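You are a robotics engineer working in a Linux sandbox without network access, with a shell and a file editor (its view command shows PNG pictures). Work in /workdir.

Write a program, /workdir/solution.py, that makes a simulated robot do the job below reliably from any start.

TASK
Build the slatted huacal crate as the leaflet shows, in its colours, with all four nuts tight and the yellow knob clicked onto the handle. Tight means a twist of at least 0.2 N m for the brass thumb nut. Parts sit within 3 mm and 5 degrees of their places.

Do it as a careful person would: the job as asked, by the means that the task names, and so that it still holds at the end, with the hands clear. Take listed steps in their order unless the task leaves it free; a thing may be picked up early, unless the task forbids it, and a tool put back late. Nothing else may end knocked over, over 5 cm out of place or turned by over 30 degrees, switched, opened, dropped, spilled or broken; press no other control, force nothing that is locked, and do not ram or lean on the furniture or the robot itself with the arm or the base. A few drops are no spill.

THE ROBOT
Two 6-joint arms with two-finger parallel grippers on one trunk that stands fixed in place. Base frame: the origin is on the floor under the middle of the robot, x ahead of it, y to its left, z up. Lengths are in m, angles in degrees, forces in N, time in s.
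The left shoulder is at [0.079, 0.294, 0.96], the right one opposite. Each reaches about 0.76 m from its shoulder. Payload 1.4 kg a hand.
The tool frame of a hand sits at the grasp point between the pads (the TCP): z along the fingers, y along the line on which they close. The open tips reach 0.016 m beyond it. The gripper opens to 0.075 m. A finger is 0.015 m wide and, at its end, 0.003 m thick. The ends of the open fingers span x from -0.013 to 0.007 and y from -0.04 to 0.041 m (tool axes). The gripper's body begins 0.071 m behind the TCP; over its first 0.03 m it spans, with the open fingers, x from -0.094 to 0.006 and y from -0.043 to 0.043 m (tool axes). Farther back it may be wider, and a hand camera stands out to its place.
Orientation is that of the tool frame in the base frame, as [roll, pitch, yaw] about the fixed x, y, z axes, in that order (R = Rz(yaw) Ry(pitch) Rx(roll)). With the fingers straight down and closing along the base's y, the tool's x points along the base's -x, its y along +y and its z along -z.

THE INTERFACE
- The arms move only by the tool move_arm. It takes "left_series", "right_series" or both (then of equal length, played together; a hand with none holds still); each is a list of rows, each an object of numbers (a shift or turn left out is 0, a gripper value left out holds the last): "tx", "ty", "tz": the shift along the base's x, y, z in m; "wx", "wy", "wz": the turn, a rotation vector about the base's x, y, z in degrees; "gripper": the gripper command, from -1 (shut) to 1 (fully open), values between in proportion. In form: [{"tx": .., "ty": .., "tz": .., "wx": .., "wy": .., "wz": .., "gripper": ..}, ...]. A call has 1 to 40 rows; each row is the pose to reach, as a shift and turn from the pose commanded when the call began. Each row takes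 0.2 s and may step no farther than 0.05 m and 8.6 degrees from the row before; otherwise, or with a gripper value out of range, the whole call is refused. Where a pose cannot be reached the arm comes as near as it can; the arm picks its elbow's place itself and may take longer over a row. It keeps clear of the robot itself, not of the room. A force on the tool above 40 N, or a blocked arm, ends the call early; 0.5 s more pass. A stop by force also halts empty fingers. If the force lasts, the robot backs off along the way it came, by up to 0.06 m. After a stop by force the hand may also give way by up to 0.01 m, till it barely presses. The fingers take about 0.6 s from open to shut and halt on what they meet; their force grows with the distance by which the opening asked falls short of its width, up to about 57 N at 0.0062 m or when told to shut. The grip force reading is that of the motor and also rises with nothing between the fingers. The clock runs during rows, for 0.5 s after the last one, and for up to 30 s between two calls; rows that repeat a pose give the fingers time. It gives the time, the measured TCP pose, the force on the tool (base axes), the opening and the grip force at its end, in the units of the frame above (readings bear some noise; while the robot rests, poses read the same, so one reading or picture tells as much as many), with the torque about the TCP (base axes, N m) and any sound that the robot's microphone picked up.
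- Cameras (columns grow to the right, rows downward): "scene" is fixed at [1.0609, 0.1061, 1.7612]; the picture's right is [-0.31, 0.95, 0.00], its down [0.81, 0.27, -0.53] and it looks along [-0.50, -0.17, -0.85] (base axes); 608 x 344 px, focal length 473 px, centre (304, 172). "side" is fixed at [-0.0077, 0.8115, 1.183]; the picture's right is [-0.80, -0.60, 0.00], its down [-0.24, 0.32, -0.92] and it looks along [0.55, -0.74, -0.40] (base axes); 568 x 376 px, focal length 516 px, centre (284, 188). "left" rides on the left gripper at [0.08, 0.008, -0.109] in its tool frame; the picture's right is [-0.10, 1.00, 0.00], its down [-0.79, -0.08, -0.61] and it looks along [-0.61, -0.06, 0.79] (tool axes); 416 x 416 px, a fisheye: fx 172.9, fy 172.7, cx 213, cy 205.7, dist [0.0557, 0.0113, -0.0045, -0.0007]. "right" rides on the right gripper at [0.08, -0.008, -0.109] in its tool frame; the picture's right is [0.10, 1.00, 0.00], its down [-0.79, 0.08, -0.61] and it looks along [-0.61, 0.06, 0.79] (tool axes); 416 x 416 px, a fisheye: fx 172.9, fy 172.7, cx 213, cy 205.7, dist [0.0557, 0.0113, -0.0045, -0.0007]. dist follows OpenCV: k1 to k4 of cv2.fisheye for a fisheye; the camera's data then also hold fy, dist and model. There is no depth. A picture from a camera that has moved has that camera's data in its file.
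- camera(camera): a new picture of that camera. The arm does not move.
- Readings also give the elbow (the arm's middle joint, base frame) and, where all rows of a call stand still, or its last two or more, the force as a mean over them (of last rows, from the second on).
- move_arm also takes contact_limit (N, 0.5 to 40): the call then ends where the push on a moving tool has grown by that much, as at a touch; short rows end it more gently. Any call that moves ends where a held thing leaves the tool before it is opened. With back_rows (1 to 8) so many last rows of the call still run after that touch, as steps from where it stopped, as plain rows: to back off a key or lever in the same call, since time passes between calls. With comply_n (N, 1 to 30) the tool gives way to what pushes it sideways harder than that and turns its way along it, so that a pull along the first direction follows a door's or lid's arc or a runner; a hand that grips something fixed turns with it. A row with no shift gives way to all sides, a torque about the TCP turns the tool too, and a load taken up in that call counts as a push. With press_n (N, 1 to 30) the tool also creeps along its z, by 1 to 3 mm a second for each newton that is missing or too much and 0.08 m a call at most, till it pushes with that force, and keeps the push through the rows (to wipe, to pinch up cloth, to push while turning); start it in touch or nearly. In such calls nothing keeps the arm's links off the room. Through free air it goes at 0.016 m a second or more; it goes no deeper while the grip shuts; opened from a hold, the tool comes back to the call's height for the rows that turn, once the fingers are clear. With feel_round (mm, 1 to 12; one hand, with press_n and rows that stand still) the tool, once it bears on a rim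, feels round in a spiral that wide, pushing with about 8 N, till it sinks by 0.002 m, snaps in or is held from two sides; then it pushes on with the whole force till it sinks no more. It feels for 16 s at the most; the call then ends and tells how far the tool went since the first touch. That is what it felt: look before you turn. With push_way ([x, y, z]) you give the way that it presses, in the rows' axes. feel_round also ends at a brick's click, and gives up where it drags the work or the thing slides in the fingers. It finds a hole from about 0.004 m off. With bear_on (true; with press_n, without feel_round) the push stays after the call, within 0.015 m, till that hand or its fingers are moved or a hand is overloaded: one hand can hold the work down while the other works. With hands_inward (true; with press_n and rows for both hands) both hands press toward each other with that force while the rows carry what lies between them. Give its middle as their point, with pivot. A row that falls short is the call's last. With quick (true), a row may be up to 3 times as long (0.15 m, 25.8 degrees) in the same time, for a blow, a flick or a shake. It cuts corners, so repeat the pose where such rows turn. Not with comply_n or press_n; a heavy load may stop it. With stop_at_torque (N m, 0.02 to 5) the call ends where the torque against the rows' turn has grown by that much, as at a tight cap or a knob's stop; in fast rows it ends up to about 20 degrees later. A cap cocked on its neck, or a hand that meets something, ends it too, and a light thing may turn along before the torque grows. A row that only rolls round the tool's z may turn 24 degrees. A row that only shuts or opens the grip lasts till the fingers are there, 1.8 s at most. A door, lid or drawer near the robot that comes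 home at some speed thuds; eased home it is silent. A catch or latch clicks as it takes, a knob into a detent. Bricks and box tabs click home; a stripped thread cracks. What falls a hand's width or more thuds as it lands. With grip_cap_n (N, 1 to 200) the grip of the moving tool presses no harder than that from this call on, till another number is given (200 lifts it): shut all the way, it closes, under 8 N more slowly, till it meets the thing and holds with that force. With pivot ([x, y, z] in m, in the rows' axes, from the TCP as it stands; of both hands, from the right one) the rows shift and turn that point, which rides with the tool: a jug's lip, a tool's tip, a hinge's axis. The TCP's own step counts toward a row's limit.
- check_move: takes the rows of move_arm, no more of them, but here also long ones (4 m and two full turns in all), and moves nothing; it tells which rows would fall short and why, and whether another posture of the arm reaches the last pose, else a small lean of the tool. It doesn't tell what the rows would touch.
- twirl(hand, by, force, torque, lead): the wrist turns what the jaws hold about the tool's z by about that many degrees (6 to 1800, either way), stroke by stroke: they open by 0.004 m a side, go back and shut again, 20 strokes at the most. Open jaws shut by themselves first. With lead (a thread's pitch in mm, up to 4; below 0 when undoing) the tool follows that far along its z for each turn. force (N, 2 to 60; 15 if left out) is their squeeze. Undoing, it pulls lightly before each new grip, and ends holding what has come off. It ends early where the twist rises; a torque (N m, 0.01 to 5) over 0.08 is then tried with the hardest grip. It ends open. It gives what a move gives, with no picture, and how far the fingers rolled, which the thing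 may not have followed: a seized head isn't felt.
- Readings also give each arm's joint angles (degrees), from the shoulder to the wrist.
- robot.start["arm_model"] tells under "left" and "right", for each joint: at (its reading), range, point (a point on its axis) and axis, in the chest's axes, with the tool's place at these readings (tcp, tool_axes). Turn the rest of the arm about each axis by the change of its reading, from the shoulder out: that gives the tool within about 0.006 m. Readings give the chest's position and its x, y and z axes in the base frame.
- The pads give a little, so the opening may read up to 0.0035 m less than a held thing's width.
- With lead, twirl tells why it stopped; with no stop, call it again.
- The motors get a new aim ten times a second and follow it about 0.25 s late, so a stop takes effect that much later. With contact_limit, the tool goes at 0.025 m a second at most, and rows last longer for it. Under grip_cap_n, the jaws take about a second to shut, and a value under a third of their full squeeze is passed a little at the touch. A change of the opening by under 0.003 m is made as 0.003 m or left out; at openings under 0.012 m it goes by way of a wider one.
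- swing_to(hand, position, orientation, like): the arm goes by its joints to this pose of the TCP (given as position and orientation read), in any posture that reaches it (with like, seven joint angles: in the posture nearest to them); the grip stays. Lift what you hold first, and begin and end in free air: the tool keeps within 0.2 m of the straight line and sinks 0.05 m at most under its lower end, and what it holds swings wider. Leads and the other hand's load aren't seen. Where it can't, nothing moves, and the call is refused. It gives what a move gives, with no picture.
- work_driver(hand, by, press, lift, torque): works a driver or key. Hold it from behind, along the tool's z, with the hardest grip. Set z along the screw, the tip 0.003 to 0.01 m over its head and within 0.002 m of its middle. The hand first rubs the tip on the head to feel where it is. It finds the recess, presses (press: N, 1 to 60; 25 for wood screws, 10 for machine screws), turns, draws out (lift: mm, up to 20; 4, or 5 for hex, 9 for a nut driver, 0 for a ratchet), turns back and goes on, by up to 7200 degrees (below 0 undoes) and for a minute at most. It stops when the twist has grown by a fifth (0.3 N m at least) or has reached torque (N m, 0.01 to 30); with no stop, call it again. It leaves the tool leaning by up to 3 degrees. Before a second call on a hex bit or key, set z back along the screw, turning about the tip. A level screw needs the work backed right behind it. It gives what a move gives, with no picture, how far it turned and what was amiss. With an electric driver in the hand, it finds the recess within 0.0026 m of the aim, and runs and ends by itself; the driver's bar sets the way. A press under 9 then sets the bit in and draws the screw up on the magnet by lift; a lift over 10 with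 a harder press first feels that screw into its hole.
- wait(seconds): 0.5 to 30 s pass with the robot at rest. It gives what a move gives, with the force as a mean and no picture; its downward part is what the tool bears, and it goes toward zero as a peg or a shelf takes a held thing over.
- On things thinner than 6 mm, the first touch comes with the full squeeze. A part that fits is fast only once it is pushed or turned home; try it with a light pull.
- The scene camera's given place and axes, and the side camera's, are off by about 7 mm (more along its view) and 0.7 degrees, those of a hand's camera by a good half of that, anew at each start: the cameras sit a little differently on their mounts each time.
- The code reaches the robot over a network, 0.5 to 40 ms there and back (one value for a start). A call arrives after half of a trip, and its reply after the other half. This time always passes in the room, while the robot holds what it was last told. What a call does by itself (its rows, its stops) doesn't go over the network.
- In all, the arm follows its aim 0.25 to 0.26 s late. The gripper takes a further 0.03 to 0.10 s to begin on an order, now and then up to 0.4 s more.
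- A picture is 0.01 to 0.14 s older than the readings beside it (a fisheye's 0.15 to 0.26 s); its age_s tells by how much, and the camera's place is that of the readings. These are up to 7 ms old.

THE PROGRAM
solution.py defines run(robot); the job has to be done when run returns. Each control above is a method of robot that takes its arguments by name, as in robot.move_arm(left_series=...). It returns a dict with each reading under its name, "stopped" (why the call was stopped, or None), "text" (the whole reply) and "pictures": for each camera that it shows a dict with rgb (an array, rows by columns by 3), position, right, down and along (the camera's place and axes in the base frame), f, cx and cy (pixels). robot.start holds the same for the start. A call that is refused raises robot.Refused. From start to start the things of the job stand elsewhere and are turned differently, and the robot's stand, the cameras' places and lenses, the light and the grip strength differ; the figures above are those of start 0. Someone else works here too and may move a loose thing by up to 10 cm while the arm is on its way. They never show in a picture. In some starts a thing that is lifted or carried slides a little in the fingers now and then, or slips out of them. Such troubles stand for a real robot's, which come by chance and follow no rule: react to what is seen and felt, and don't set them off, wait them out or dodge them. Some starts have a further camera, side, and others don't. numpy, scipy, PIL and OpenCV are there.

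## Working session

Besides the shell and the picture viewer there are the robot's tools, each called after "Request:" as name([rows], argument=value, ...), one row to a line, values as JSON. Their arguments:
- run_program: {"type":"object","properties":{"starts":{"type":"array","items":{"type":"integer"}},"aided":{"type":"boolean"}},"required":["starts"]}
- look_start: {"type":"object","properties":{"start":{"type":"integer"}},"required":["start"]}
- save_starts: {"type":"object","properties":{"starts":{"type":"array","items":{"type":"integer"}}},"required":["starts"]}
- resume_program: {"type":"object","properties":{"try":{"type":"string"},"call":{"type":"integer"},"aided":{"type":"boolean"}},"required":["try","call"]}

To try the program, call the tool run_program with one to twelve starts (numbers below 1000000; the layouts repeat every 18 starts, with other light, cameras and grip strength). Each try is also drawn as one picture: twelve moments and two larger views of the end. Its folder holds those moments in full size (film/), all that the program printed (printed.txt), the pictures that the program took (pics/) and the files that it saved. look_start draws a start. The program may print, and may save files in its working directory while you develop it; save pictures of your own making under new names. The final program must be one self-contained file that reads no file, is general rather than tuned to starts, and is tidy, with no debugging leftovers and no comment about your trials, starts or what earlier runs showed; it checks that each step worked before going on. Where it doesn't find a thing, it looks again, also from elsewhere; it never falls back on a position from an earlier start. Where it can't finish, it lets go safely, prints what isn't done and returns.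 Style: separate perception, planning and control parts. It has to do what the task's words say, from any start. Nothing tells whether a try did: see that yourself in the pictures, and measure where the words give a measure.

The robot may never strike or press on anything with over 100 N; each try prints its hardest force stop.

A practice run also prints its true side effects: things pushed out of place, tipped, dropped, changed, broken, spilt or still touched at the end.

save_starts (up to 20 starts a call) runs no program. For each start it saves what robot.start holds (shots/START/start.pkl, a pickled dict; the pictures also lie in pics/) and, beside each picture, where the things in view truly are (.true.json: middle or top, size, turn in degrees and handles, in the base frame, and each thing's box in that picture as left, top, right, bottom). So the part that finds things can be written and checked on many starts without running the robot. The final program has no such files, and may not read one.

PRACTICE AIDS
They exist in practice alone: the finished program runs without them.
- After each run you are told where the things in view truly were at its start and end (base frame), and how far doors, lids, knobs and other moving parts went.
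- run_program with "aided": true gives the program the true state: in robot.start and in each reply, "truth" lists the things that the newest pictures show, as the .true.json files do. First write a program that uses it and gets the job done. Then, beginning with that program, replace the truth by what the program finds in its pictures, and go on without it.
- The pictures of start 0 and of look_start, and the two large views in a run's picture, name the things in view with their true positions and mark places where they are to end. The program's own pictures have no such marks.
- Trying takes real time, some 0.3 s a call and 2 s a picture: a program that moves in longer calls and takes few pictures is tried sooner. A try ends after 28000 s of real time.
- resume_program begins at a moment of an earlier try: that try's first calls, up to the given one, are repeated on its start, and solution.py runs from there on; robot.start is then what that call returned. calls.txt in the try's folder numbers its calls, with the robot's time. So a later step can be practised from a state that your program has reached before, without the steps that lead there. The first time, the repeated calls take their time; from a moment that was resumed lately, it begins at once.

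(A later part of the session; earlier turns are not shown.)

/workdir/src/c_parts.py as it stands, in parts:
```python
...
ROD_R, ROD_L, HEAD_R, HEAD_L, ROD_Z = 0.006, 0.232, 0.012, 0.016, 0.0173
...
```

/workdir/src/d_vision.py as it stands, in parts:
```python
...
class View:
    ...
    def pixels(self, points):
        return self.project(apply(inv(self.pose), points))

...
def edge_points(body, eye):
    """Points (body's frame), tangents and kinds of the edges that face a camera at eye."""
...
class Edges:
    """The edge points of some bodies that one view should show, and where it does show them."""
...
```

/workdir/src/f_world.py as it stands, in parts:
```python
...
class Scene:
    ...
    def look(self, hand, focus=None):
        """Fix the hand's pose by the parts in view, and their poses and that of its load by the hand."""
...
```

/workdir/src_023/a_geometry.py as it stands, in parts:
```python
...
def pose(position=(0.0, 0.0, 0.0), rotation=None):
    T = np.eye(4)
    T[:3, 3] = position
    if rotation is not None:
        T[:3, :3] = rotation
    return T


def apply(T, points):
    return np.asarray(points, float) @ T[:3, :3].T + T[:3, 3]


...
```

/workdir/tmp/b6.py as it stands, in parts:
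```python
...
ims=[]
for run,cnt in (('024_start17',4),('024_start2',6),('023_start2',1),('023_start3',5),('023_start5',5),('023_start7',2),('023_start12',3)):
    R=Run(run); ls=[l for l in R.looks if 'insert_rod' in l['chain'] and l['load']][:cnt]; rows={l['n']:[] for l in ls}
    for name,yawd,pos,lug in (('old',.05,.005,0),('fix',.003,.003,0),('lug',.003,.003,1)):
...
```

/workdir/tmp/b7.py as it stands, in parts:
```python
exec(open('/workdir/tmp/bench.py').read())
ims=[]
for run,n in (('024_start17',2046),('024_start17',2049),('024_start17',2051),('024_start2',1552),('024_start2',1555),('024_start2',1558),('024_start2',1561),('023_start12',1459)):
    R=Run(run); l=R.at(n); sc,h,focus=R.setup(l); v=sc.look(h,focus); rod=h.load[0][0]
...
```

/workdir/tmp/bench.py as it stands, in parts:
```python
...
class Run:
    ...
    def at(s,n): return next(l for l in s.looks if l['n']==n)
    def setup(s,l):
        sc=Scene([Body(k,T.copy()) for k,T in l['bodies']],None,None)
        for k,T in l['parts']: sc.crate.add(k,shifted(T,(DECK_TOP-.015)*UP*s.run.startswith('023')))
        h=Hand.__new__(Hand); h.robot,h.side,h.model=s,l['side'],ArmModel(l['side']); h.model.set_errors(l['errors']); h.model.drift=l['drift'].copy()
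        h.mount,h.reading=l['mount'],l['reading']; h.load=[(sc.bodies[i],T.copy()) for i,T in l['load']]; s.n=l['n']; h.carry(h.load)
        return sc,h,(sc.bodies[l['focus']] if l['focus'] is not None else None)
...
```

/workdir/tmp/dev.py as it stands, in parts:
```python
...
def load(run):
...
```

```bash
cd /workdir; cat src/g_plan.py
```

```text
# --------------------------------------------------------------------------------------
# Planning: room for the hand
# --------------------------------------------------------------------------------------

JOINT_MARGIN = math.radians(5)
CLEARANCES = ((0.002, 0.0), (0.006, 0.004), (0.014, 0.012))
SHOULDER_BAR = ((0.0, -0.46), (0.168, 0.46), 0.87)
HOVER = 0.045


class Setback(Exception):
    """A step didn't go as planned. Looking again and planning anew may mend it."""


def spread(a, b, spacing):
    a, b = np.asarray(a, float), np.asarray(b, float)
    return np.linspace(a, b, 1 + math.ceil(norm(b - a) / spacing))


@functools.lru_cache(None)
def hand_points(opening):
    """Points on the underside of the hand, and which of the clearances each one needs."""
    finger = np.array([(7, 23, -60), (7, 11, -26), (7, 6.3, -14), (7, 2.8, 6), (7, 1, 14), (4.5, 0.5, 16), (-5, 0.5, 16),
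                       (-14, 2.8, 6), (-31, 6.3, -14), (-41, 11, -26), (-56, 19, -44), (-94, 23, -56)]) / 1000
    outer = np.vstack([spread(a, b, 0.005) for a, b in zip(finger, finger[1:])])
    points = fingers(np.vstack([spread(p * (1, 0, 1), p, 0.007) for p in outer]), opening)
    for y in np.linspace(-0.045, 0.045, 10):
        points += [spread((-0.094, y, -0.06), (0.008, y, -0.06), 0.009), spread((0.008, y, -0.06), (0.008, y, -0.087), 0.009)]
    for a in np.linspace(-1.6, 1.6, 9):
        x, y = 0.029 * math.cos(a) - 0.044, 0.029 * math.sin(a)
        points.append(spread((x, y, -0.09), (x, y, -0.2), 0.01))
    for y in (-0.008, 0.008):
        points.append(spread((-0.015, 0, -0.107), (0.075, y, -0.107), 0.007))
        points.append(np.mgrid[-1:2, -1:2, -1:2].reshape(3, -1).T * 0.011 @ rot_y(-0.66).T + (0.086, y, -0.117))
    points = np.vstack(points)
    return points, (points[:, 2] < -0.012).astype(int)


def outline_points(shape):
    """Points along all edges of a shape and under its cylinders."""
    below = [spread(c - half * axis, c + half * axis, 0.006) - r * UP * (1 - abs(axis[2])) for c, axis, r, half, *_ in shape.cylinders]
    return np.vstack([shape.edges[::2, :3], *below])


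class Room:
    """Heights of all that stands on the table, widened by each of the clearances."""

    def __init__(self, scene, without=(), more=()):
        heights = height_map([b for b in scene.bodies if b not in without] + list(more))
        heights[scene.clutter] = np.maximum(heights[scene.clutter], 0.2)
        rows, columns = cells(SHOULDER_BAR[:2])
        heights[slice(*rows), slice(*columns)] = SHOULDER_BAR[2] - TABLE_Z
        self.heights = np.array([cv2.dilate(heights, disc(aside)) + TABLE_Z + above for aside, above in CLEARANCES])

    def clear(self, poses, points, levels):
        p = np.einsum('...ij,nj->...ni', poses[..., :3, :3], points, optimize=True) + poses[..., None, :3, 3]
        return (p[..., 2] >= self.heights[(np.minimum(levels, len(CLEARANCES) - 1), *cells(p))]).all(-1)

    def fits_hand(self, poses, opening, roomier=0):
        points, levels = hand_points(round(opening, 3))
        return self.clear(poses, points, levels + roomier)


def backed(poses, distance):
    """Tool poses drawn back, between straight up and along the fingers."""
    poses = np.array(poses)
    poses[..., :3, 3] += distance * unit(UP - poses[..., :3, 2])
    return poses


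def reach_costs(model, poses):
    """Zero for poses well within the arm's range, infinite for those outside it."""
    margin = model.margin(poses)
    return np.where(margin > JOINT_MARGIN, np.maximum(0, 1 - margin / 0.4), np.inf)


def raised(model, T, height):
    """The nearest pose within reach that is at least this high and turned the same way."""
    outward = rot_z(model.bearing(T[:3, 3]))[:, 0]
    for shift in sorted(np.arange(-0.16, 0.1, 0.02), key=abs):
        candidate = shifted(T, outward * shift + UP * max(0.0, height - T[2, 3]))
        if model.margin(candidate) > JOINT_MARGIN / 2:
            return candidate
    return None


def plan_route(hand, room, goal, opening):
    """The corners of the lowest way to the goal that keeps the hand and its load clear."""
    model, start = hand.model, hand.tool
    if model.margin(goal) < 0:
        raise Setback('a pose is out of reach')
    load = [apply(hold, outline_points(body.shape)) for body, hold in hand.load]

    def blocked(A, B, roomier):
        path = model.swing(A, B, 0.008)
        clear = room.fits_hand(path, opening, roomier)
        for points in load:
            clear &= room.clear(path, points, min(roomier, 1) * 2)
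        return np.sum(~clear)

    options = []
    for height in np.arange(0.79, 1.04, 0.02):
        up, down = raised(model, start, height), raised(model, goal, height)
        if up is not None and down is not None and not blocked(up, down, 2):
            options.append((blocked(start, up, 0) + blocked(down, goal, 0), len(options), [up, down, goal]))
            if options[-1][0] == 0:
                break
    if not options:
        raise Setback('there is no free way')
    return min(options)[2]


# --------------------------------------------------------------------------------------
# Planning: grasps
# --------------------------------------------------------------------------------------

TIP_CORNERS = np.array([(0.007, 0, 0.014), (0.0045, 0, 0.016), (-0.005, 0, 0.016)])
PAD = np.array([0.0, 0.0, 0.010])
LEANS = (0, 10, 18, 25, 32, 39, 45)


class Grasps:
    """Ways to hold one kind of part: tool poses in its frame, its width there, and a cost for each."""

    def __init__(self, rows):
        self.poses, self.widths, self.costs = (np.array(column) for column in zip(*rows))

    @staticmethod
    def at(x, low, heading, lean):
        """The pads meet the part at x, and the fingertips end this high over its underside."""
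        T = hand_pose((0, 0, 0), heading, lean)
        return shifted(T, (x, 0, 0) - apply(T, PAD) * (1, 1, 0) + UP * (low - apply(T, TIP_CORNERS)[:, 2].min()))


def bar_grasps(half, extra_cost=0.0):
    offsets = np.r_[-half - 0.003, np.arange(0.062 - half, -half + 0.008, -0.014), np.arange(0.076 - half, 0.02, 0.014)]
    return [(Grasps.at(end * s, 0.002, 90 - 90 * end, lean), SLAT_W, extra_cost + 8 * abs(s) + abs(lean - 20) / 100)
            for end in (1, -1) for s in offsets for lean in LEANS]


def round_grasps(width, low, leans):
    return [(Grasps.at(0, low, heading, lean), width, abs(lean) / 100) for heading in range(0, 360, 15) for lean in leans]


def kit_grasps():
    grasps = {kind: bar_grasps(POST_X) for kind in ('red', 'white', 'green')}
    grasps['short'] = bar_grasps(POST_Y)
    grasps['blue'] = [(Grasps.at(0, LUG_TOP - 0.026, heading, lean), LUG_W if heading % 180 else LUG_T, abs(lean - 15) / 100)
                      for heading in (0, 90, 180, 270) for lean in LEANS]
    grasps['nut'] = round_grasps(2 * NUT_R, 0.002, LEANS)
    grasps['knob'] = round_grasps(2 * KNOB_R, 0.0045, (-38, -30, -22) + LEANS)
    grasps['rest'] = [(Grasps.at(x * (REST_L - REST_BLOCK) / 2, 0.003, heading, lean), REST_W, abs(lean - 15) / 100)
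                      for x in (1, -1) for heading in (0, 180) for lean in LEANS]
    grasps['rod'] = [(Grasps.at((HEAD_L - ROD_L) / 2 - 0.006, ROD_Z - 0.008, 0, lean), 2 * HEAD_R, abs(lean - 39) / 30) for lean in LEANS]
    return {kind: Grasps(rows) for kind, rows in grasps.items()}


GRASPS = kit_grasps()
PLAY_NARROW, PLAY_WIDE = 0.009, 0.016


def grasp_costs(model, room, poses, widths):
    """What it costs to bring the open fingers to each of these tool poses; infinite where they can't get there."""
    costs = np.maximum(reach_costs(model, poses), reach_costs(model, backed(poses, HOVER)))
    for width in set(widths):
        chosen = np.flatnonzero(np.isfinite(costs) & (widths == width))
        way = np.array([backed(poses[chosen], d) for d in (0, 0.015, 0.03, HOVER)])
        costs[chosen[~room.fits_hand(way, width + PLAY_NARROW).all(0)]] = np.inf
        costs[chosen] += 0.5 * ~room.fits_hand(way[0], width + PLAY_WIDE) + 0.3 * ~room.fits_hand(way[1], width + PLAY_WIDE, 1)
    return costs


def pick_costs(hand, scene, body):
    grasps = GRASPS[body.kind]
    riders = scene.of_kind('rod') if body.kind == 'rest' else []
    costs = grasp_costs(hand.model, Room(scene, [body] + riders), body.pose @ grasps.poses, grasps.widths)
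    return costs + grasps.costs + 5 * max(0.0, hand.model.distance(body.position) - 0.5)


def lowest_release(model, room, seat, grasp, width):
    """How far above its seat a slat held like this has to be let go, and the cost of the way there."""
    top = TABLE_Z + POST_TOP - seat[2, 3]
    lifts = np.r_[np.arange(0, top, 0.003), top + 0.012, top + 0.025]
    poses = np.array([shifted(seat @ grasp, UP * lift) for lift in lifts])
    cost = reach_costs(model, poses[[0, -1]]).max()
    if not np.isfinite(cost):
        return 0.0, cost
    blocked = np.flatnonzero(~room.fits_hand(poses, width + PLAY_NARROW))
    drop = lifts[blocked[-1]] + 0.003 if len(blocked) else 0.0
    return drop, cost + 40 * drop if drop < min(0.035, top - 0.02) or not len(blocked) else np.inf


NUT_GRIP = Grasps.at(0, 0.004, 0, 18)
NUT_SEATS = [pose(post + UP * (POST_TOP - THREAD)) for post in POSTS]
STARTED_NUTS = [shifted(seat, NUT_TRAVEL * UP) for seat in NUT_SEATS]


def plan_stroke(model, crate, seat, grasp):
    """Places of a nut, 4 degrees apart, in the longest clockwise turn that the arm can make with this grasp."""
    middle = model.bearing(apply(crate.pose, seat[:3, 3])) - yaw_of(crate.pose)
    places = np.array([seat @ pose(rotation=rot_z(middle + a)) for a in np.radians(np.arange(120, -121, -4))])
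    margins = [model.margin(pose(lift * UP) @ crate.pose @ places @ grasp) for lift in (0, THREAD + 0.012)]
    reached = np.minimum(*margins) > 0.8 * JOINT_MARGIN
    runs = [list(run) for good, run in itertools.groupby(range(len(places)), reached.__getitem__) if good]
    return places[max(runs, key=len, default=[])]


EYE_HEIGHT, LUG_FACE = DECK_TOP + (len(LAYERS) - 1) * SLAT_H + EYE_Z, POST_X + LUG_T / 2
ROD_SEATS = [turn @ pose((ROD_L / 2 - HEAD_L - LUG_FACE, 0, EYE_HEIGHT - ROD_Z)) for turn in (np.eye(4), HALF_TURN)]
KNOB_SEAT = inv(ROD_SEATS[0]) @ pose((LUG_FACE, 0, EYE_HEIGHT), [(0, 0, 1), (0, -1, 0), (1, 0, 0)])
SPIGOT = ROD_L - HEAD_L - 2 * LUG_FACE
LUG_GRIPS = [place @ turn @ Grasps.at(0, LUG_TOP - 0.02, 90, lean)
             for place in slat_places(len(LAYERS) - 1) for turn in (np.eye(4), HALF_TURN) for lean in (18, 25, 32)]


def sliding_cost(model, seat, kind, hold, length):
    """What it costs to bring a part to its seat along its axis from this far away."""
    back = leads(kind)[1][:, 2]
    return reach_costs(model, np.array([seat @ pose(gap * back) @ inv(hold) for gap in np.linspace(0, length, 5)])).max()


def round_hold(grasp):
    """The pose of a round part in the tool's frame, turned about its own axis to face as the hand does."""
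    return inv(grasp) @ pose(rotation=rot_z(math.atan2(-grasp[0, 1], grasp[1, 1])))


def plan_lug_grasp(hand, scene):
    """A tool pose, in the crate's frame, that takes the nearer lug from outside."""
    poses = scene.crate.pose @ np.array(LUG_GRIPS)
    costs = np.maximum(reach_costs(hand.model, poses), reach_costs(hand.model, backed(poses, HOVER)))
    costs += [10 * hand.model.distance(T[:3, 3]) + T[2, 0] for T in backed(poses, HOVER)]
    if not np.isfinite(costs.min()):
        raise Setback('the crate is out of reach')
    return LUG_GRIPS[costs.argmin()]


# --------------------------------------------------------------------------------------
# Planning: places to put things down
# --------------------------------------------------------------------------------------

def free_spots(scene, body, without, reserved):
    """Poses on the table at which the body would lie clear of everything and outside the reserved area."""
    taken = (height_map([b for b in scene.bodies if b not in without]) > 0) | scene.clutter | reserved
    taken = cv2.dilate(taken.astype(np.uint8), disc(0.02)) | cv2.dilate((~scene.table).astype(np.uint8), disc(0.014))
    footprint = np.vstack([apply(inv(body.pose) @ b.pose, outline_points(b.shape)) for b in without])
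    footprint = np.unique(np.round(footprint * (1, 1, 0) / 0.004), axis=0) * 0.004
    x, y = np.mgrid[0.22:0.64:0.02, -0.64:0.65:0.02].reshape(2, -1)
    centres = np.column_stack([x, y, np.full(len(x), TABLE_Z)])
    centres = centres[taken[cells(centres)] == 0]
    spots = []
    for yaw in np.arange(24) * math.pi / 12:
        R = rot_z(yaw)
        spots += [pose(p, R) for p in centres[~taken[cells(centres[:, None] + footprint @ R.T)].any(1)]]
    return np.array(spots).reshape(-1, 4, 4)


def later_room(scene, crate_pose):
    """The room once the crate is built, give or take a little, and the loose parts are gone."""
    shape = Shape()
    shape.box((0, 0, 0.08), (2 * POST_X + 0.05, 2 * POST_Y + 0.05, 0.16), 'wood')
    return Room(scene, scene.bodies, [Body('floor', crate_pose, shape.done())])


def boxed_in(hands, room, body):
    """Whether no hand can get at a part."""
    grasps = GRASPS[body.kind]
    return not any(np.isfinite(grasp_costs(hand.model, room, body.pose @ grasps.poses, grasps.widths)).any() for hand in hands)


def plan_relay(scene, hands, body, wanted, reserved, later=None):
    """A hand, a grasp and a spot, so that afterwards one of the wanted (hand, tool pose, width) can take the body.

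    Where there is no such spot, one that is nearer to a hand that is wanted."""
    grasps = GRASPS[body.kind]
    moved = [body] + (scene.of_kind('rod') if body.kind == 'rest' else [])
    room, spots = Room(scene, moved), free_spots(scene, body, moved, reserved)
    if not len(spots):
        return None
    homes = np.array([hand.model.chain.base[:2] + (0.34, 0) for hand in {hand for hand, _, _ in wanted}])
    away = norm(spots[:, None, :2, 3] - homes, axis=2).min(1)
    onward = np.array([reach_costs(hand.model, spots @ T) for hand, T, _ in wanted])
    must_leave = reserved[cells(apply(body.pose, body.shape.edges[:, :3]))].any() or later is not None
    progress = must_leave | (away < norm(body.position[:2] - homes, axis=1).min() - 0.04)
    worth = np.minimum(onward.min(0), np.where(progress, 5, np.inf)) + 3 * away + norm(spots[:, :2, 3] - body.position[:2], axis=1)
    options = []
    for hand in hands:
        costs = pick_costs(hand, scene, body)
        for g in np.argsort(costs)[:8]:
            total = costs[g] + worth + reach_costs(hand.model, spots @ grasps.poses[g])
            options += [(total[s], hand, g, s) for s in np.argsort(total)[:300] if np.isfinite(total[s])]
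    for _, hand, g, s in sorted(options, key=lambda option: option[0]):
        needs = [(room, hand, grasps.poses[g], grasps.widths[g])]
        if np.isfinite(onward[:, s].min()):
            needs += [(r, *wanted[onward[:, s].argmin()]) for r in (room, later) if r]
        if all(np.isfinite(grasp_costs(h.model, r, (spots[s] @ T)[None], np.array([w]))[0]) for r, h, T, w in needs):
            return hand, g, spots[s]
    return None


def plan_crate_move(scene, hands, reserved):
    """A hand, its grasp on the handle and a pose, along the handle, at which the crate is out of the reserved area."""
    crate, options = scene.crate, []
    taken = cv2.dilate((height_map(scene.loose) > 0).astype(np.uint8), disc(0.01)) > 0
    taken |= scene.clutter | ~scene.table
    for way in (1, -1):
        for shift in np.arange(0.02, 0.4, 0.01):
            goal = crate.pose @ pose((way * shift, 0, 0))
            under = cells(apply(goal, DECK_OUTLINE))
            if taken[under].any():
                break
            if not reserved[under].any():
                for hand, heading, lean in itertools.product(hands, (0, 180), (0, 10, 18)):
                    grasp = Grasps.at(0, EYE_HEIGHT - 0.009, heading, lean)
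                    poses = np.array([crate.pose @ grasp, goal @ grasp])
                    options.append((5 * shift + reach_costs(hand.model, np.r_[poses, backed(poses, HOVER)]).max(), hand, grasp, goal))
                break
    cost, *move = min(options, key=lambda option: option[0], default=[np.inf])
    if not np.isfinite(cost):
        raise Setback('the crate cannot be moved aside')
    return move


# --------------------------------------------------------------------------------------
# Planning: dragging things over the table
# --------------------------------------------------------------------------------------

POST_GRIP_Z = 0.078


def dragged(states, handles, shifts, gyration, steps=8):
    """States (x, y, yaw) that a thing passes when a point of it is pulled straight and it turns freely about that point."""
    x, y, yaw = np.moveaxis(np.asarray(states, float), -1, 0)
    r = (handles[..., 0] + 1j * handles[..., 1]) * np.exp(1j * yaw)
    point, step = x + 1j * y + r, (shifts[..., 0] + 1j * shifts[..., 1]) / steps
    path = []
    for _ in range(steps):
        turn = (r.conjugate() * step).imag / (gyration ** 2 + np.abs(r) ** 2)
        point, r, yaw = point + step, r * np.exp(1j * turn), yaw + turn
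        path.append(np.stack([(point - r).real, (point - r).imag, yaw], -1))
    return np.stack(path, -2)


def state_of(T):
    return np.array([T[0, 3], T[1, 3], yaw_of(T)])


def pose_of(state):
    return pose((state[0], state[1], TABLE_Z), rot_z(state[2]))


def rim(half_length, half_width):
    corners = [(half_length, half_width, 0), (-half_length, half_width, 0), (-half_length, -half_width, 0), (half_length, -half_width, 0)]
    return np.vstack([spread(a, b, 0.018) for a, b in zip(corners, corners[1:] + corners[:1])])


DECK_OUTLINE = rim(POST_X + DECK_RIM, POST_Y + DECK_RIM)


def station_miss(states, station):
    """How far the floor is from its station, in units of what is allowed."""
    return np.maximum(norm(states[..., :2] - station[:2], axis=-1) / 0.012,
                      np.abs(wrap(states[..., 2] - station[2], math.pi)) / 0.09)


def plan_floor_strokes(scene, hands, station):
    """Series of pulls at the posts that bring the floor to its station, best first: (post, shift, states passed) each."""
    in_the_way = cv2.dilate((height_map(scene.loose) > 0).astype(np.float32), disc(0.004))
    in_the_way += 30 * (scene.clutter | ~scene.table)
    bases = np.array([hand.model.chain.base[:2] for hand in hands])
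    post, angle, length = (a.ravel() for a in np.meshgrid(range(4), np.arange(24) * math.pi / 12, (0.012, 0.025, 0.04, 0.06, 0.09, 0.12, 0.16)))
    shifts = length[:, None] * np.column_stack([np.cos(angle), np.sin(angle)])
    beam, done = [(0.0, state_of(scene.crate.pose), [])], []
    for _ in range(6):
        options = []
        for spent, state, strokes in beam:
            paths = dragged(state, POSTS[post], shifts, 0.1)
            start = placed(state, POSTS)[post]
            reach = np.maximum(*(norm(p[:, None] - bases, axis=2) for p in (start, start + shifts))).min(1)
            cost = spent + 1 + 3 * length + 30 * np.maximum(reach - 0.53, 0) + np.where(reach > 0.58, np.inf, 0)
            cost += 0.1 * in_the_way[cells(placed(paths[:, 1::2], DECK_OUTLINE))].sum((1, 2))
            ends = paths[:, -1]
            left = 25 * norm(ends[:, :2] - station[:2], axis=1) + 2.5 * np.abs(wrap(ends[:, 2] - station[2], math.pi))
            options += [(cost[k] + left[k], cost[k], ends[k], strokes + [(post[k], shifts[k], paths[k])]) for k in np.argsort(cost + left)[:40]]
        options.sort(key=lambda option: option[0])
        done += [o for o in options if station_miss(o[2], station) < 0.7]
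        distinct = {tuple(np.round(o[2] / (0.015, 0.015, 0.12))): o for o in options[::-1] if station_miss(o[2], station) >= 0.7}
        beam = [o[1:] for o in sorted(distinct.values(), key=lambda option: option[0])[:25]]
    return [o[3] for o in sorted(done, key=lambda option: option[0]) + options if np.isfinite(o[0])]


def plan_post_pull(scene, hands, post, shift, states):
    """A hand and its tool pose at the post, from where it can make this pull."""
    point = apply(scene.crate.pose, POSTS[post] + UP * POST_GRIP_Z)
    without_post = cv2.circle(np.ones(MAP_SIZE, np.uint8), tuple(int(c) for c in cells(point)[::-1]), 12, 0, -1) == 0
    rooms = [Room(scene), Room(scene, [scene.crate], [Body('floor', pose_of(states[-1]))])]
    rooms[0].heights[:, without_post] = TABLE_Z + DECK_TOP
    rooms[1].heights[:, np.roll(without_post, np.rint(shift / MAP_CELL).astype(int), (0, 1))] = TABLE_Z + DECK_TOP
    options = []
    for hand in hands:
        bearing = math.degrees(hand.model.bearing(point + np.r_[shift, 0] / 2))
        turns = [(turn, lean) for turn in (0, 20, -20, 40, -40, 60, -60) for lean in (15, 25, 35)]
        poses = np.array([hand_pose(point, bearing + turn, lean) for turn, lean in turns])
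        costs = np.array([abs(turn) / 200 + abs(lean - 25) / 100 for turn, lean in turns]) + hand.model.distance(point)
        for room, moved in zip(rooms, (poses, poses + pose(np.r_[shift, 0]) - np.eye(4))):
            costs += grasp_costs(hand.model, room, moved, np.full(len(poses), 0.02))
        options.append((costs.min(), hand, poses[costs.argmin()]))
    cost, hand, T = min(options, key=lambda option: option[0])
    return (hand, T) if np.isfinite(cost) else None


def plan_finger_drag(scene, hands, body):
    """A hand, its tool pose with the shut fingertips in a hole of a far slat, and a pull that brings the slat nearer."""
    room = Room(scene, [body])
    half = body.shape.holes[0][0][0]
    outline = rim(half + SLAT_END, SLAT_W / 2)
    options = []
    for hand, end in itertools.product(hands, (half, -half)):
        point = apply(body.pose, (end, 0, SLAT_H))
        bearing = hand.model.bearing(point)
        for lean, roll, turn in itertools.product((25, 35, 45, 52, 60), (0, 60, -60, 90, -90), (0, 20, -20)):
            R = hand_pose(point, math.degrees(bearing) + turn, lean)[:3, :3] @ rot_z(math.radians(roll))
            corners = TIP_CORNERS @ R.T
            T = pose(point - corners[corners[:, 2].argmin()], R)
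            cost = float(reach_costs(hand.model, T)) + lean / 100 + abs(roll) / 200 + abs(turn) / 100
            if np.isfinite(cost) and room.fits_hand(np.array([shifted(T, -0.004 * UP), backed(T, 0.02), backed(T, HOVER)]), 0.0).all():
                options.append((cost + 3 * hand.model.distance(point), hand, end, T))
    if not options:
        return None
    _, hand, end, T = min(options, key=lambda option: option[0])
    angle, length = (a.ravel() for a in np.meshgrid(hand.model.bearing(T[:3, 3]) + np.radians(np.arange(110, 251, 10)), np.arange(0.04, 0.17, 0.02)))
    shifts = length[:, None] * np.column_stack([np.cos(angle), np.sin(angle)])
    paths = dragged(state_of(body.pose), np.array([end, 0]), shifts, half / 2)
    crowding = (room.heights[2][cells(placed(paths, outline))] > TABLE_Z + 0.02).mean(2)
    grasps = GRASPS[body.kind]
    costs = 3 * length + 3 * crowding.mean(1) + 10 * crowding[:, -1]
    for k, shift in enumerate(shifts):
        way = line(T, shifted(T, np.r_[shift, 0]), 0.01, 1)
        poses = pose_of(paths[k, -1]) @ grasps.poses
        if room.fits_hand(way, 0.0).all() and np.isfinite(reach_costs(hand.model, way).max()):
            costs[k] += min(3 + 10 * hand.model.distance(way[-1, :3, 3]), (grasps.costs + grasp_costs(hand.model, room, poses, grasps.widths)).min())
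        else:
            costs[k] = np.inf
    k = costs.argmin()
    return (hand, T, np.r_[shifts[k], 0], paths[k, -1]) if np.isfinite(costs[k]) else None
```

```bash
cd /workdir; cat tmp/dev.py; cat > tmp/b8.py <<'EOF'
exec(open('/workdir/tmp/bench.py').read())
R=Run('024_start17'); l=R.at(2049); sc,h,focus=R.setup(l); v=sc.look(h,focus); rod=h.load[0][0]
eye=v.pose[:3,3]; print(apply(inv(rod.pose),eye))
P,Tg,K=edge_points(rod,eye); tip=P[:,0]>ROD_L/2-1e-4; print(P[tip], v.pixels(apply(rod.pose,P[tip])))
E=Edges(v,[rod],[sc.crate]); print((E.local[:,0]>ROD_L/2-1e-4).sum(), len(E.local))
for run in ('024_start17','024_start2','023_start2','023_start3','023_start5','023_start7','023_start12','023_start10','023_start16','023_start17','023_start13'):
    R=Run(run); print(run,[(l['n'],l['chain'][1][:5]) for l in R.looks if 'insert_rod' in l['chain'] and l['load']][:24])
EOF
python3 tmp/b8.py
```

```text
import pickle, glob, json, sys, time, os
os.environ.setdefault('OPENBLAS_NUM_THREADS','1')
for f in sorted(glob.glob('/workdir/src/[a-z]_*.py')): exec(compile(open(f).read(),f,'exec'))
sys.path.insert(0,'/workdir/tmp'); from mont import mont
np.set_printoptions(precision=3,suppress=True,linewidth=170)
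def load(run):
    out=[]; f=open(f'/workdir/runs/{run}/log.pkl','rb')
    while True:
        try: out.append(pickle.load(f))
        except EOFError: break
    files=sorted(glob.glob(f'/workdir/runs/{run}/pics/*.png')); cams={}
    for p in files: cams.setdefault(p.split('_')[-1][:-4],[]).append(p)
    last=None
    for e in out:
        n,name,kw,r=e[:4]
        if 'left_position' in r: last=r
        r['last']=last
        for c,p in r.get('pictures',{}).items():
            if 'png' in p: p['rgb']=cv2.imdecode(p['png'],1)
            else: p['file']=cams[c].pop(0); p['rgb']=cv2.imread(p['file'])[...,::-1]
    return out
def rp(r,side): return pose(r[side+'_position'],Rotation.from_euler('xyz',r[side+'_orientation'],degrees=True).as_matrix())
def truth_bodies(s):
    th={}
    for f in glob.glob(f'/workdir/shots/{s%18}/pics/*.true.json'):
        for t in json.load(open(f))['things']: th[(t['name'],tuple(t['centre']))]=t
    out=[]
    for t in th.values():
        k={'huacal':'floor','wooden':'rod'}.get(t['name'].split()[0],t['name'].split()[0]); yaw=t['yaw']-(90 if k=='rod' else 0)
        out.append(Body(k,pose([*t['centre'][:2],TABLE_Z],rot_z(np.radians(yaw)))))
    return out
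def draw(view,E,s=3,box=None):
    im=cv2.resize(np.clip(view.rgb[...,::-1],0,255).astype(np.uint8),None,fx=s,fy=s,interpolation=cv2.INTER_CUBIC)
    if E is not None and len(E.owner):
        uv=view.pixels(E.points()); m=np.abs(E.equations()[0]) if hasattr(E,'found') else np.zeros(len(uv))
        for i,p in enumerate(uv):
            ok=(E.found[i] and m[i]<1) if hasattr(E,'found') else True
            cv2.circle(im,tuple(np.rint(((p+.5)*s-.5)*4).astype(int)),4,(255,0,255) if ok else (0,255,255),-1,cv2.LINE_AA,2)
    if box is not None: im=im[int(box[1]*s):int(box[3]*s),int(box[0]*s):int(box[2]*s)]
    return im
def crude_mask(v):
    dark=(v.rgb.max(2)<75)&(np.ptp(v.rgb,axis=2)<22); dark[:172]=0; dark[:, :90]=0; dark[:,345:]=0
    dark=cv2.morphologyEx(dark.astype(np.uint8),cv2.MORPH_OPEN,np.ones((3,3))); dark[272:,90:345]=1
    v.usable[cv2.dilate(dark,np.ones((5,5)))>0]=0
def log(*a): print(*a)
class _R:
    n=0; start={'time_s':0}
def state(run,n):
    exec(open('/workdir/exp/run2.py').read().split('_run, _step')[0],globals())
    return load_state(_R(),f'/workdir/runs/{run}/state_{n}.pkl')
def view_at(L,n,hand):
    e=[e for e in L if e[0]==n][0]; hand.reading=e[3]['last']
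    v=View(e[3]['pictures'][hand.side]); v.pose=hand.tool@hand.mount; hide_gripper(v,hand.tool,hand.opening); return v
def wire(im,v,body,s,box,col):
    p,_,_=edge_points(body,v.pose[:3,3])
    for u in v.pixels(apply(body.pose,p)): cv2.circle(im,tuple(np.rint(((u-box[:2]+.5)*s-.5)*4).astype(int)),5,col,-1,cv2.LINE_AA,2)
[-0.247 -0.007  0.074]
[[ 0.116  0.004  0.022]
 [ 0.116  0.002  0.023]
 [ 0.116 -0.002  0.023]
 [ 0.116 -0.004  0.022]] [[205.333 244.029]
 [204.003 244.663]
 [202.524 244.551]
 [201.298 243.724]]
0 80
024_start17 [(2043, 'inser'), (2046, 'line_'), (2049, 'line_'), (2051, 'pass_'), (2053, 'inser'), (2055, 'inser'), (2057, 'inser')]
024_start2 [(1549, 'inser'), (1552, 'line_'), (1555, 'line_'), (1558, 'line_'), (1561, 'line_'), (1563, 'line_'), (1565, 'pass_'), (1570, 'pass_'), (1572, 'inser'), (1574, 'inser'), (1576, 'inser'), (1579, 'line_'), (1582, 'line_'), (1585, 'line_'), (1588, 'line_'), (1591, 'line_'), (1595, 'pass_'), (1600, 'pass_'), (1602, 'inser')]
023_start2 [(1635, 'inser'), (1638, 'line_'), (1643, 'pass_'), (1645, 'inser'), (1647, 'inser'), (1649, 'inser'), (1680, 'inser'), (1683, 'line_'), (1686, 'line_'), (1689, 'line_'), (1692, 'line_'), (1694, 'line_'), (1699, 'pass_'), (1704, 'pass_'), (1709, 'pass_'), (1711, 'inser'), (1713, 'inser'), (1715, 'inser'), (1718, 'line_'), (1721, 'line_'), (1724, 'line_'), (1727, 'line_'), (1730, 'line_'), (1735, 'pass_')]
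023_start3 [(1547, 'inser'), (1550, 'line_'), (1553, 'line_'), (1556, 'line_'), (1559, 'line_'), (1563, 'pass_'), (1565, 'inser'), (1567, 'inser'), (1569, 'inser'), (1572, 'line_'), (1576, 'pass_'), (1578, 'inser'), (1599, 'inser'), (1619, 'inser'), (1622, 'line_'), (1625, 'line_'), (1628, 'line_'), (1631, 'line_'), (1634, 'line_'), (1639, 'pass_'), (1644, 'pass_'), (1649, 'pass_'), (1654, 'pass_'), (1659, 'pass_')]
023_start5 [(1444, 'inser'), (1447, 'line_'), (1450, 'line_'), (1453, 'line_'), (1455, 'line_'), (1460, 'pass_'), (1462, 'inser'), (1464, 'inser'), (1466, 'inser'), (1469, 'line_'), (1472, 'line_'), (1474, 'line_'), (1479, 'pass_'), (1481, 'inser')]
023_start7 [(1525, 'inser'), (1528, 'line_'), (1531, 'line_'), (1534, 'line_'), (1537, 'line_'), (1540, 'line_'), (1545, 'pass_'), (1550, 'pass_'), (1555, 'pass_'), (1560, 'pass_'), (1565, 'pass_'), (1570, 'pass_'), (1575, 'pass_'), (1580, 'pass_'), (1585, 'pass_'), (1590, 'pass_'), (1595, 'pass_'), (1600, 'pass_'), (1605, 'pass_'), (1610, 'pass_'), (1615, 'pass_'), (1620, 'pass_'), (1625, 'pass_'), (1630, 'pass_')]
023_start12 [(1453, 'inser'), (1456, 'line_'), (1459, 'line_'), (1462, 'line_'), (1465, 'line_'), (1467, 'line_'), (1472, 'pass_'), (1477, 'pass_'), (1482, 'pass_'), (1487, 'pass_'), (1491, 'pass_'), (1495, 'pass_'), (1497, 'inser'), (1499, 'inser'), (1550, 'inser'), (1553, 'line_'), (1556, 'line_'), (1558, 'line_'), (1562, 'pass_'), (1567, 'pass_'), (1572, 'pass_'), (1577, 'pass_'), (1582, 'pass_'), (1586, 'pass_')]
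023_start10 []
023_start16 []
023_start17 []
023_start13 []
```

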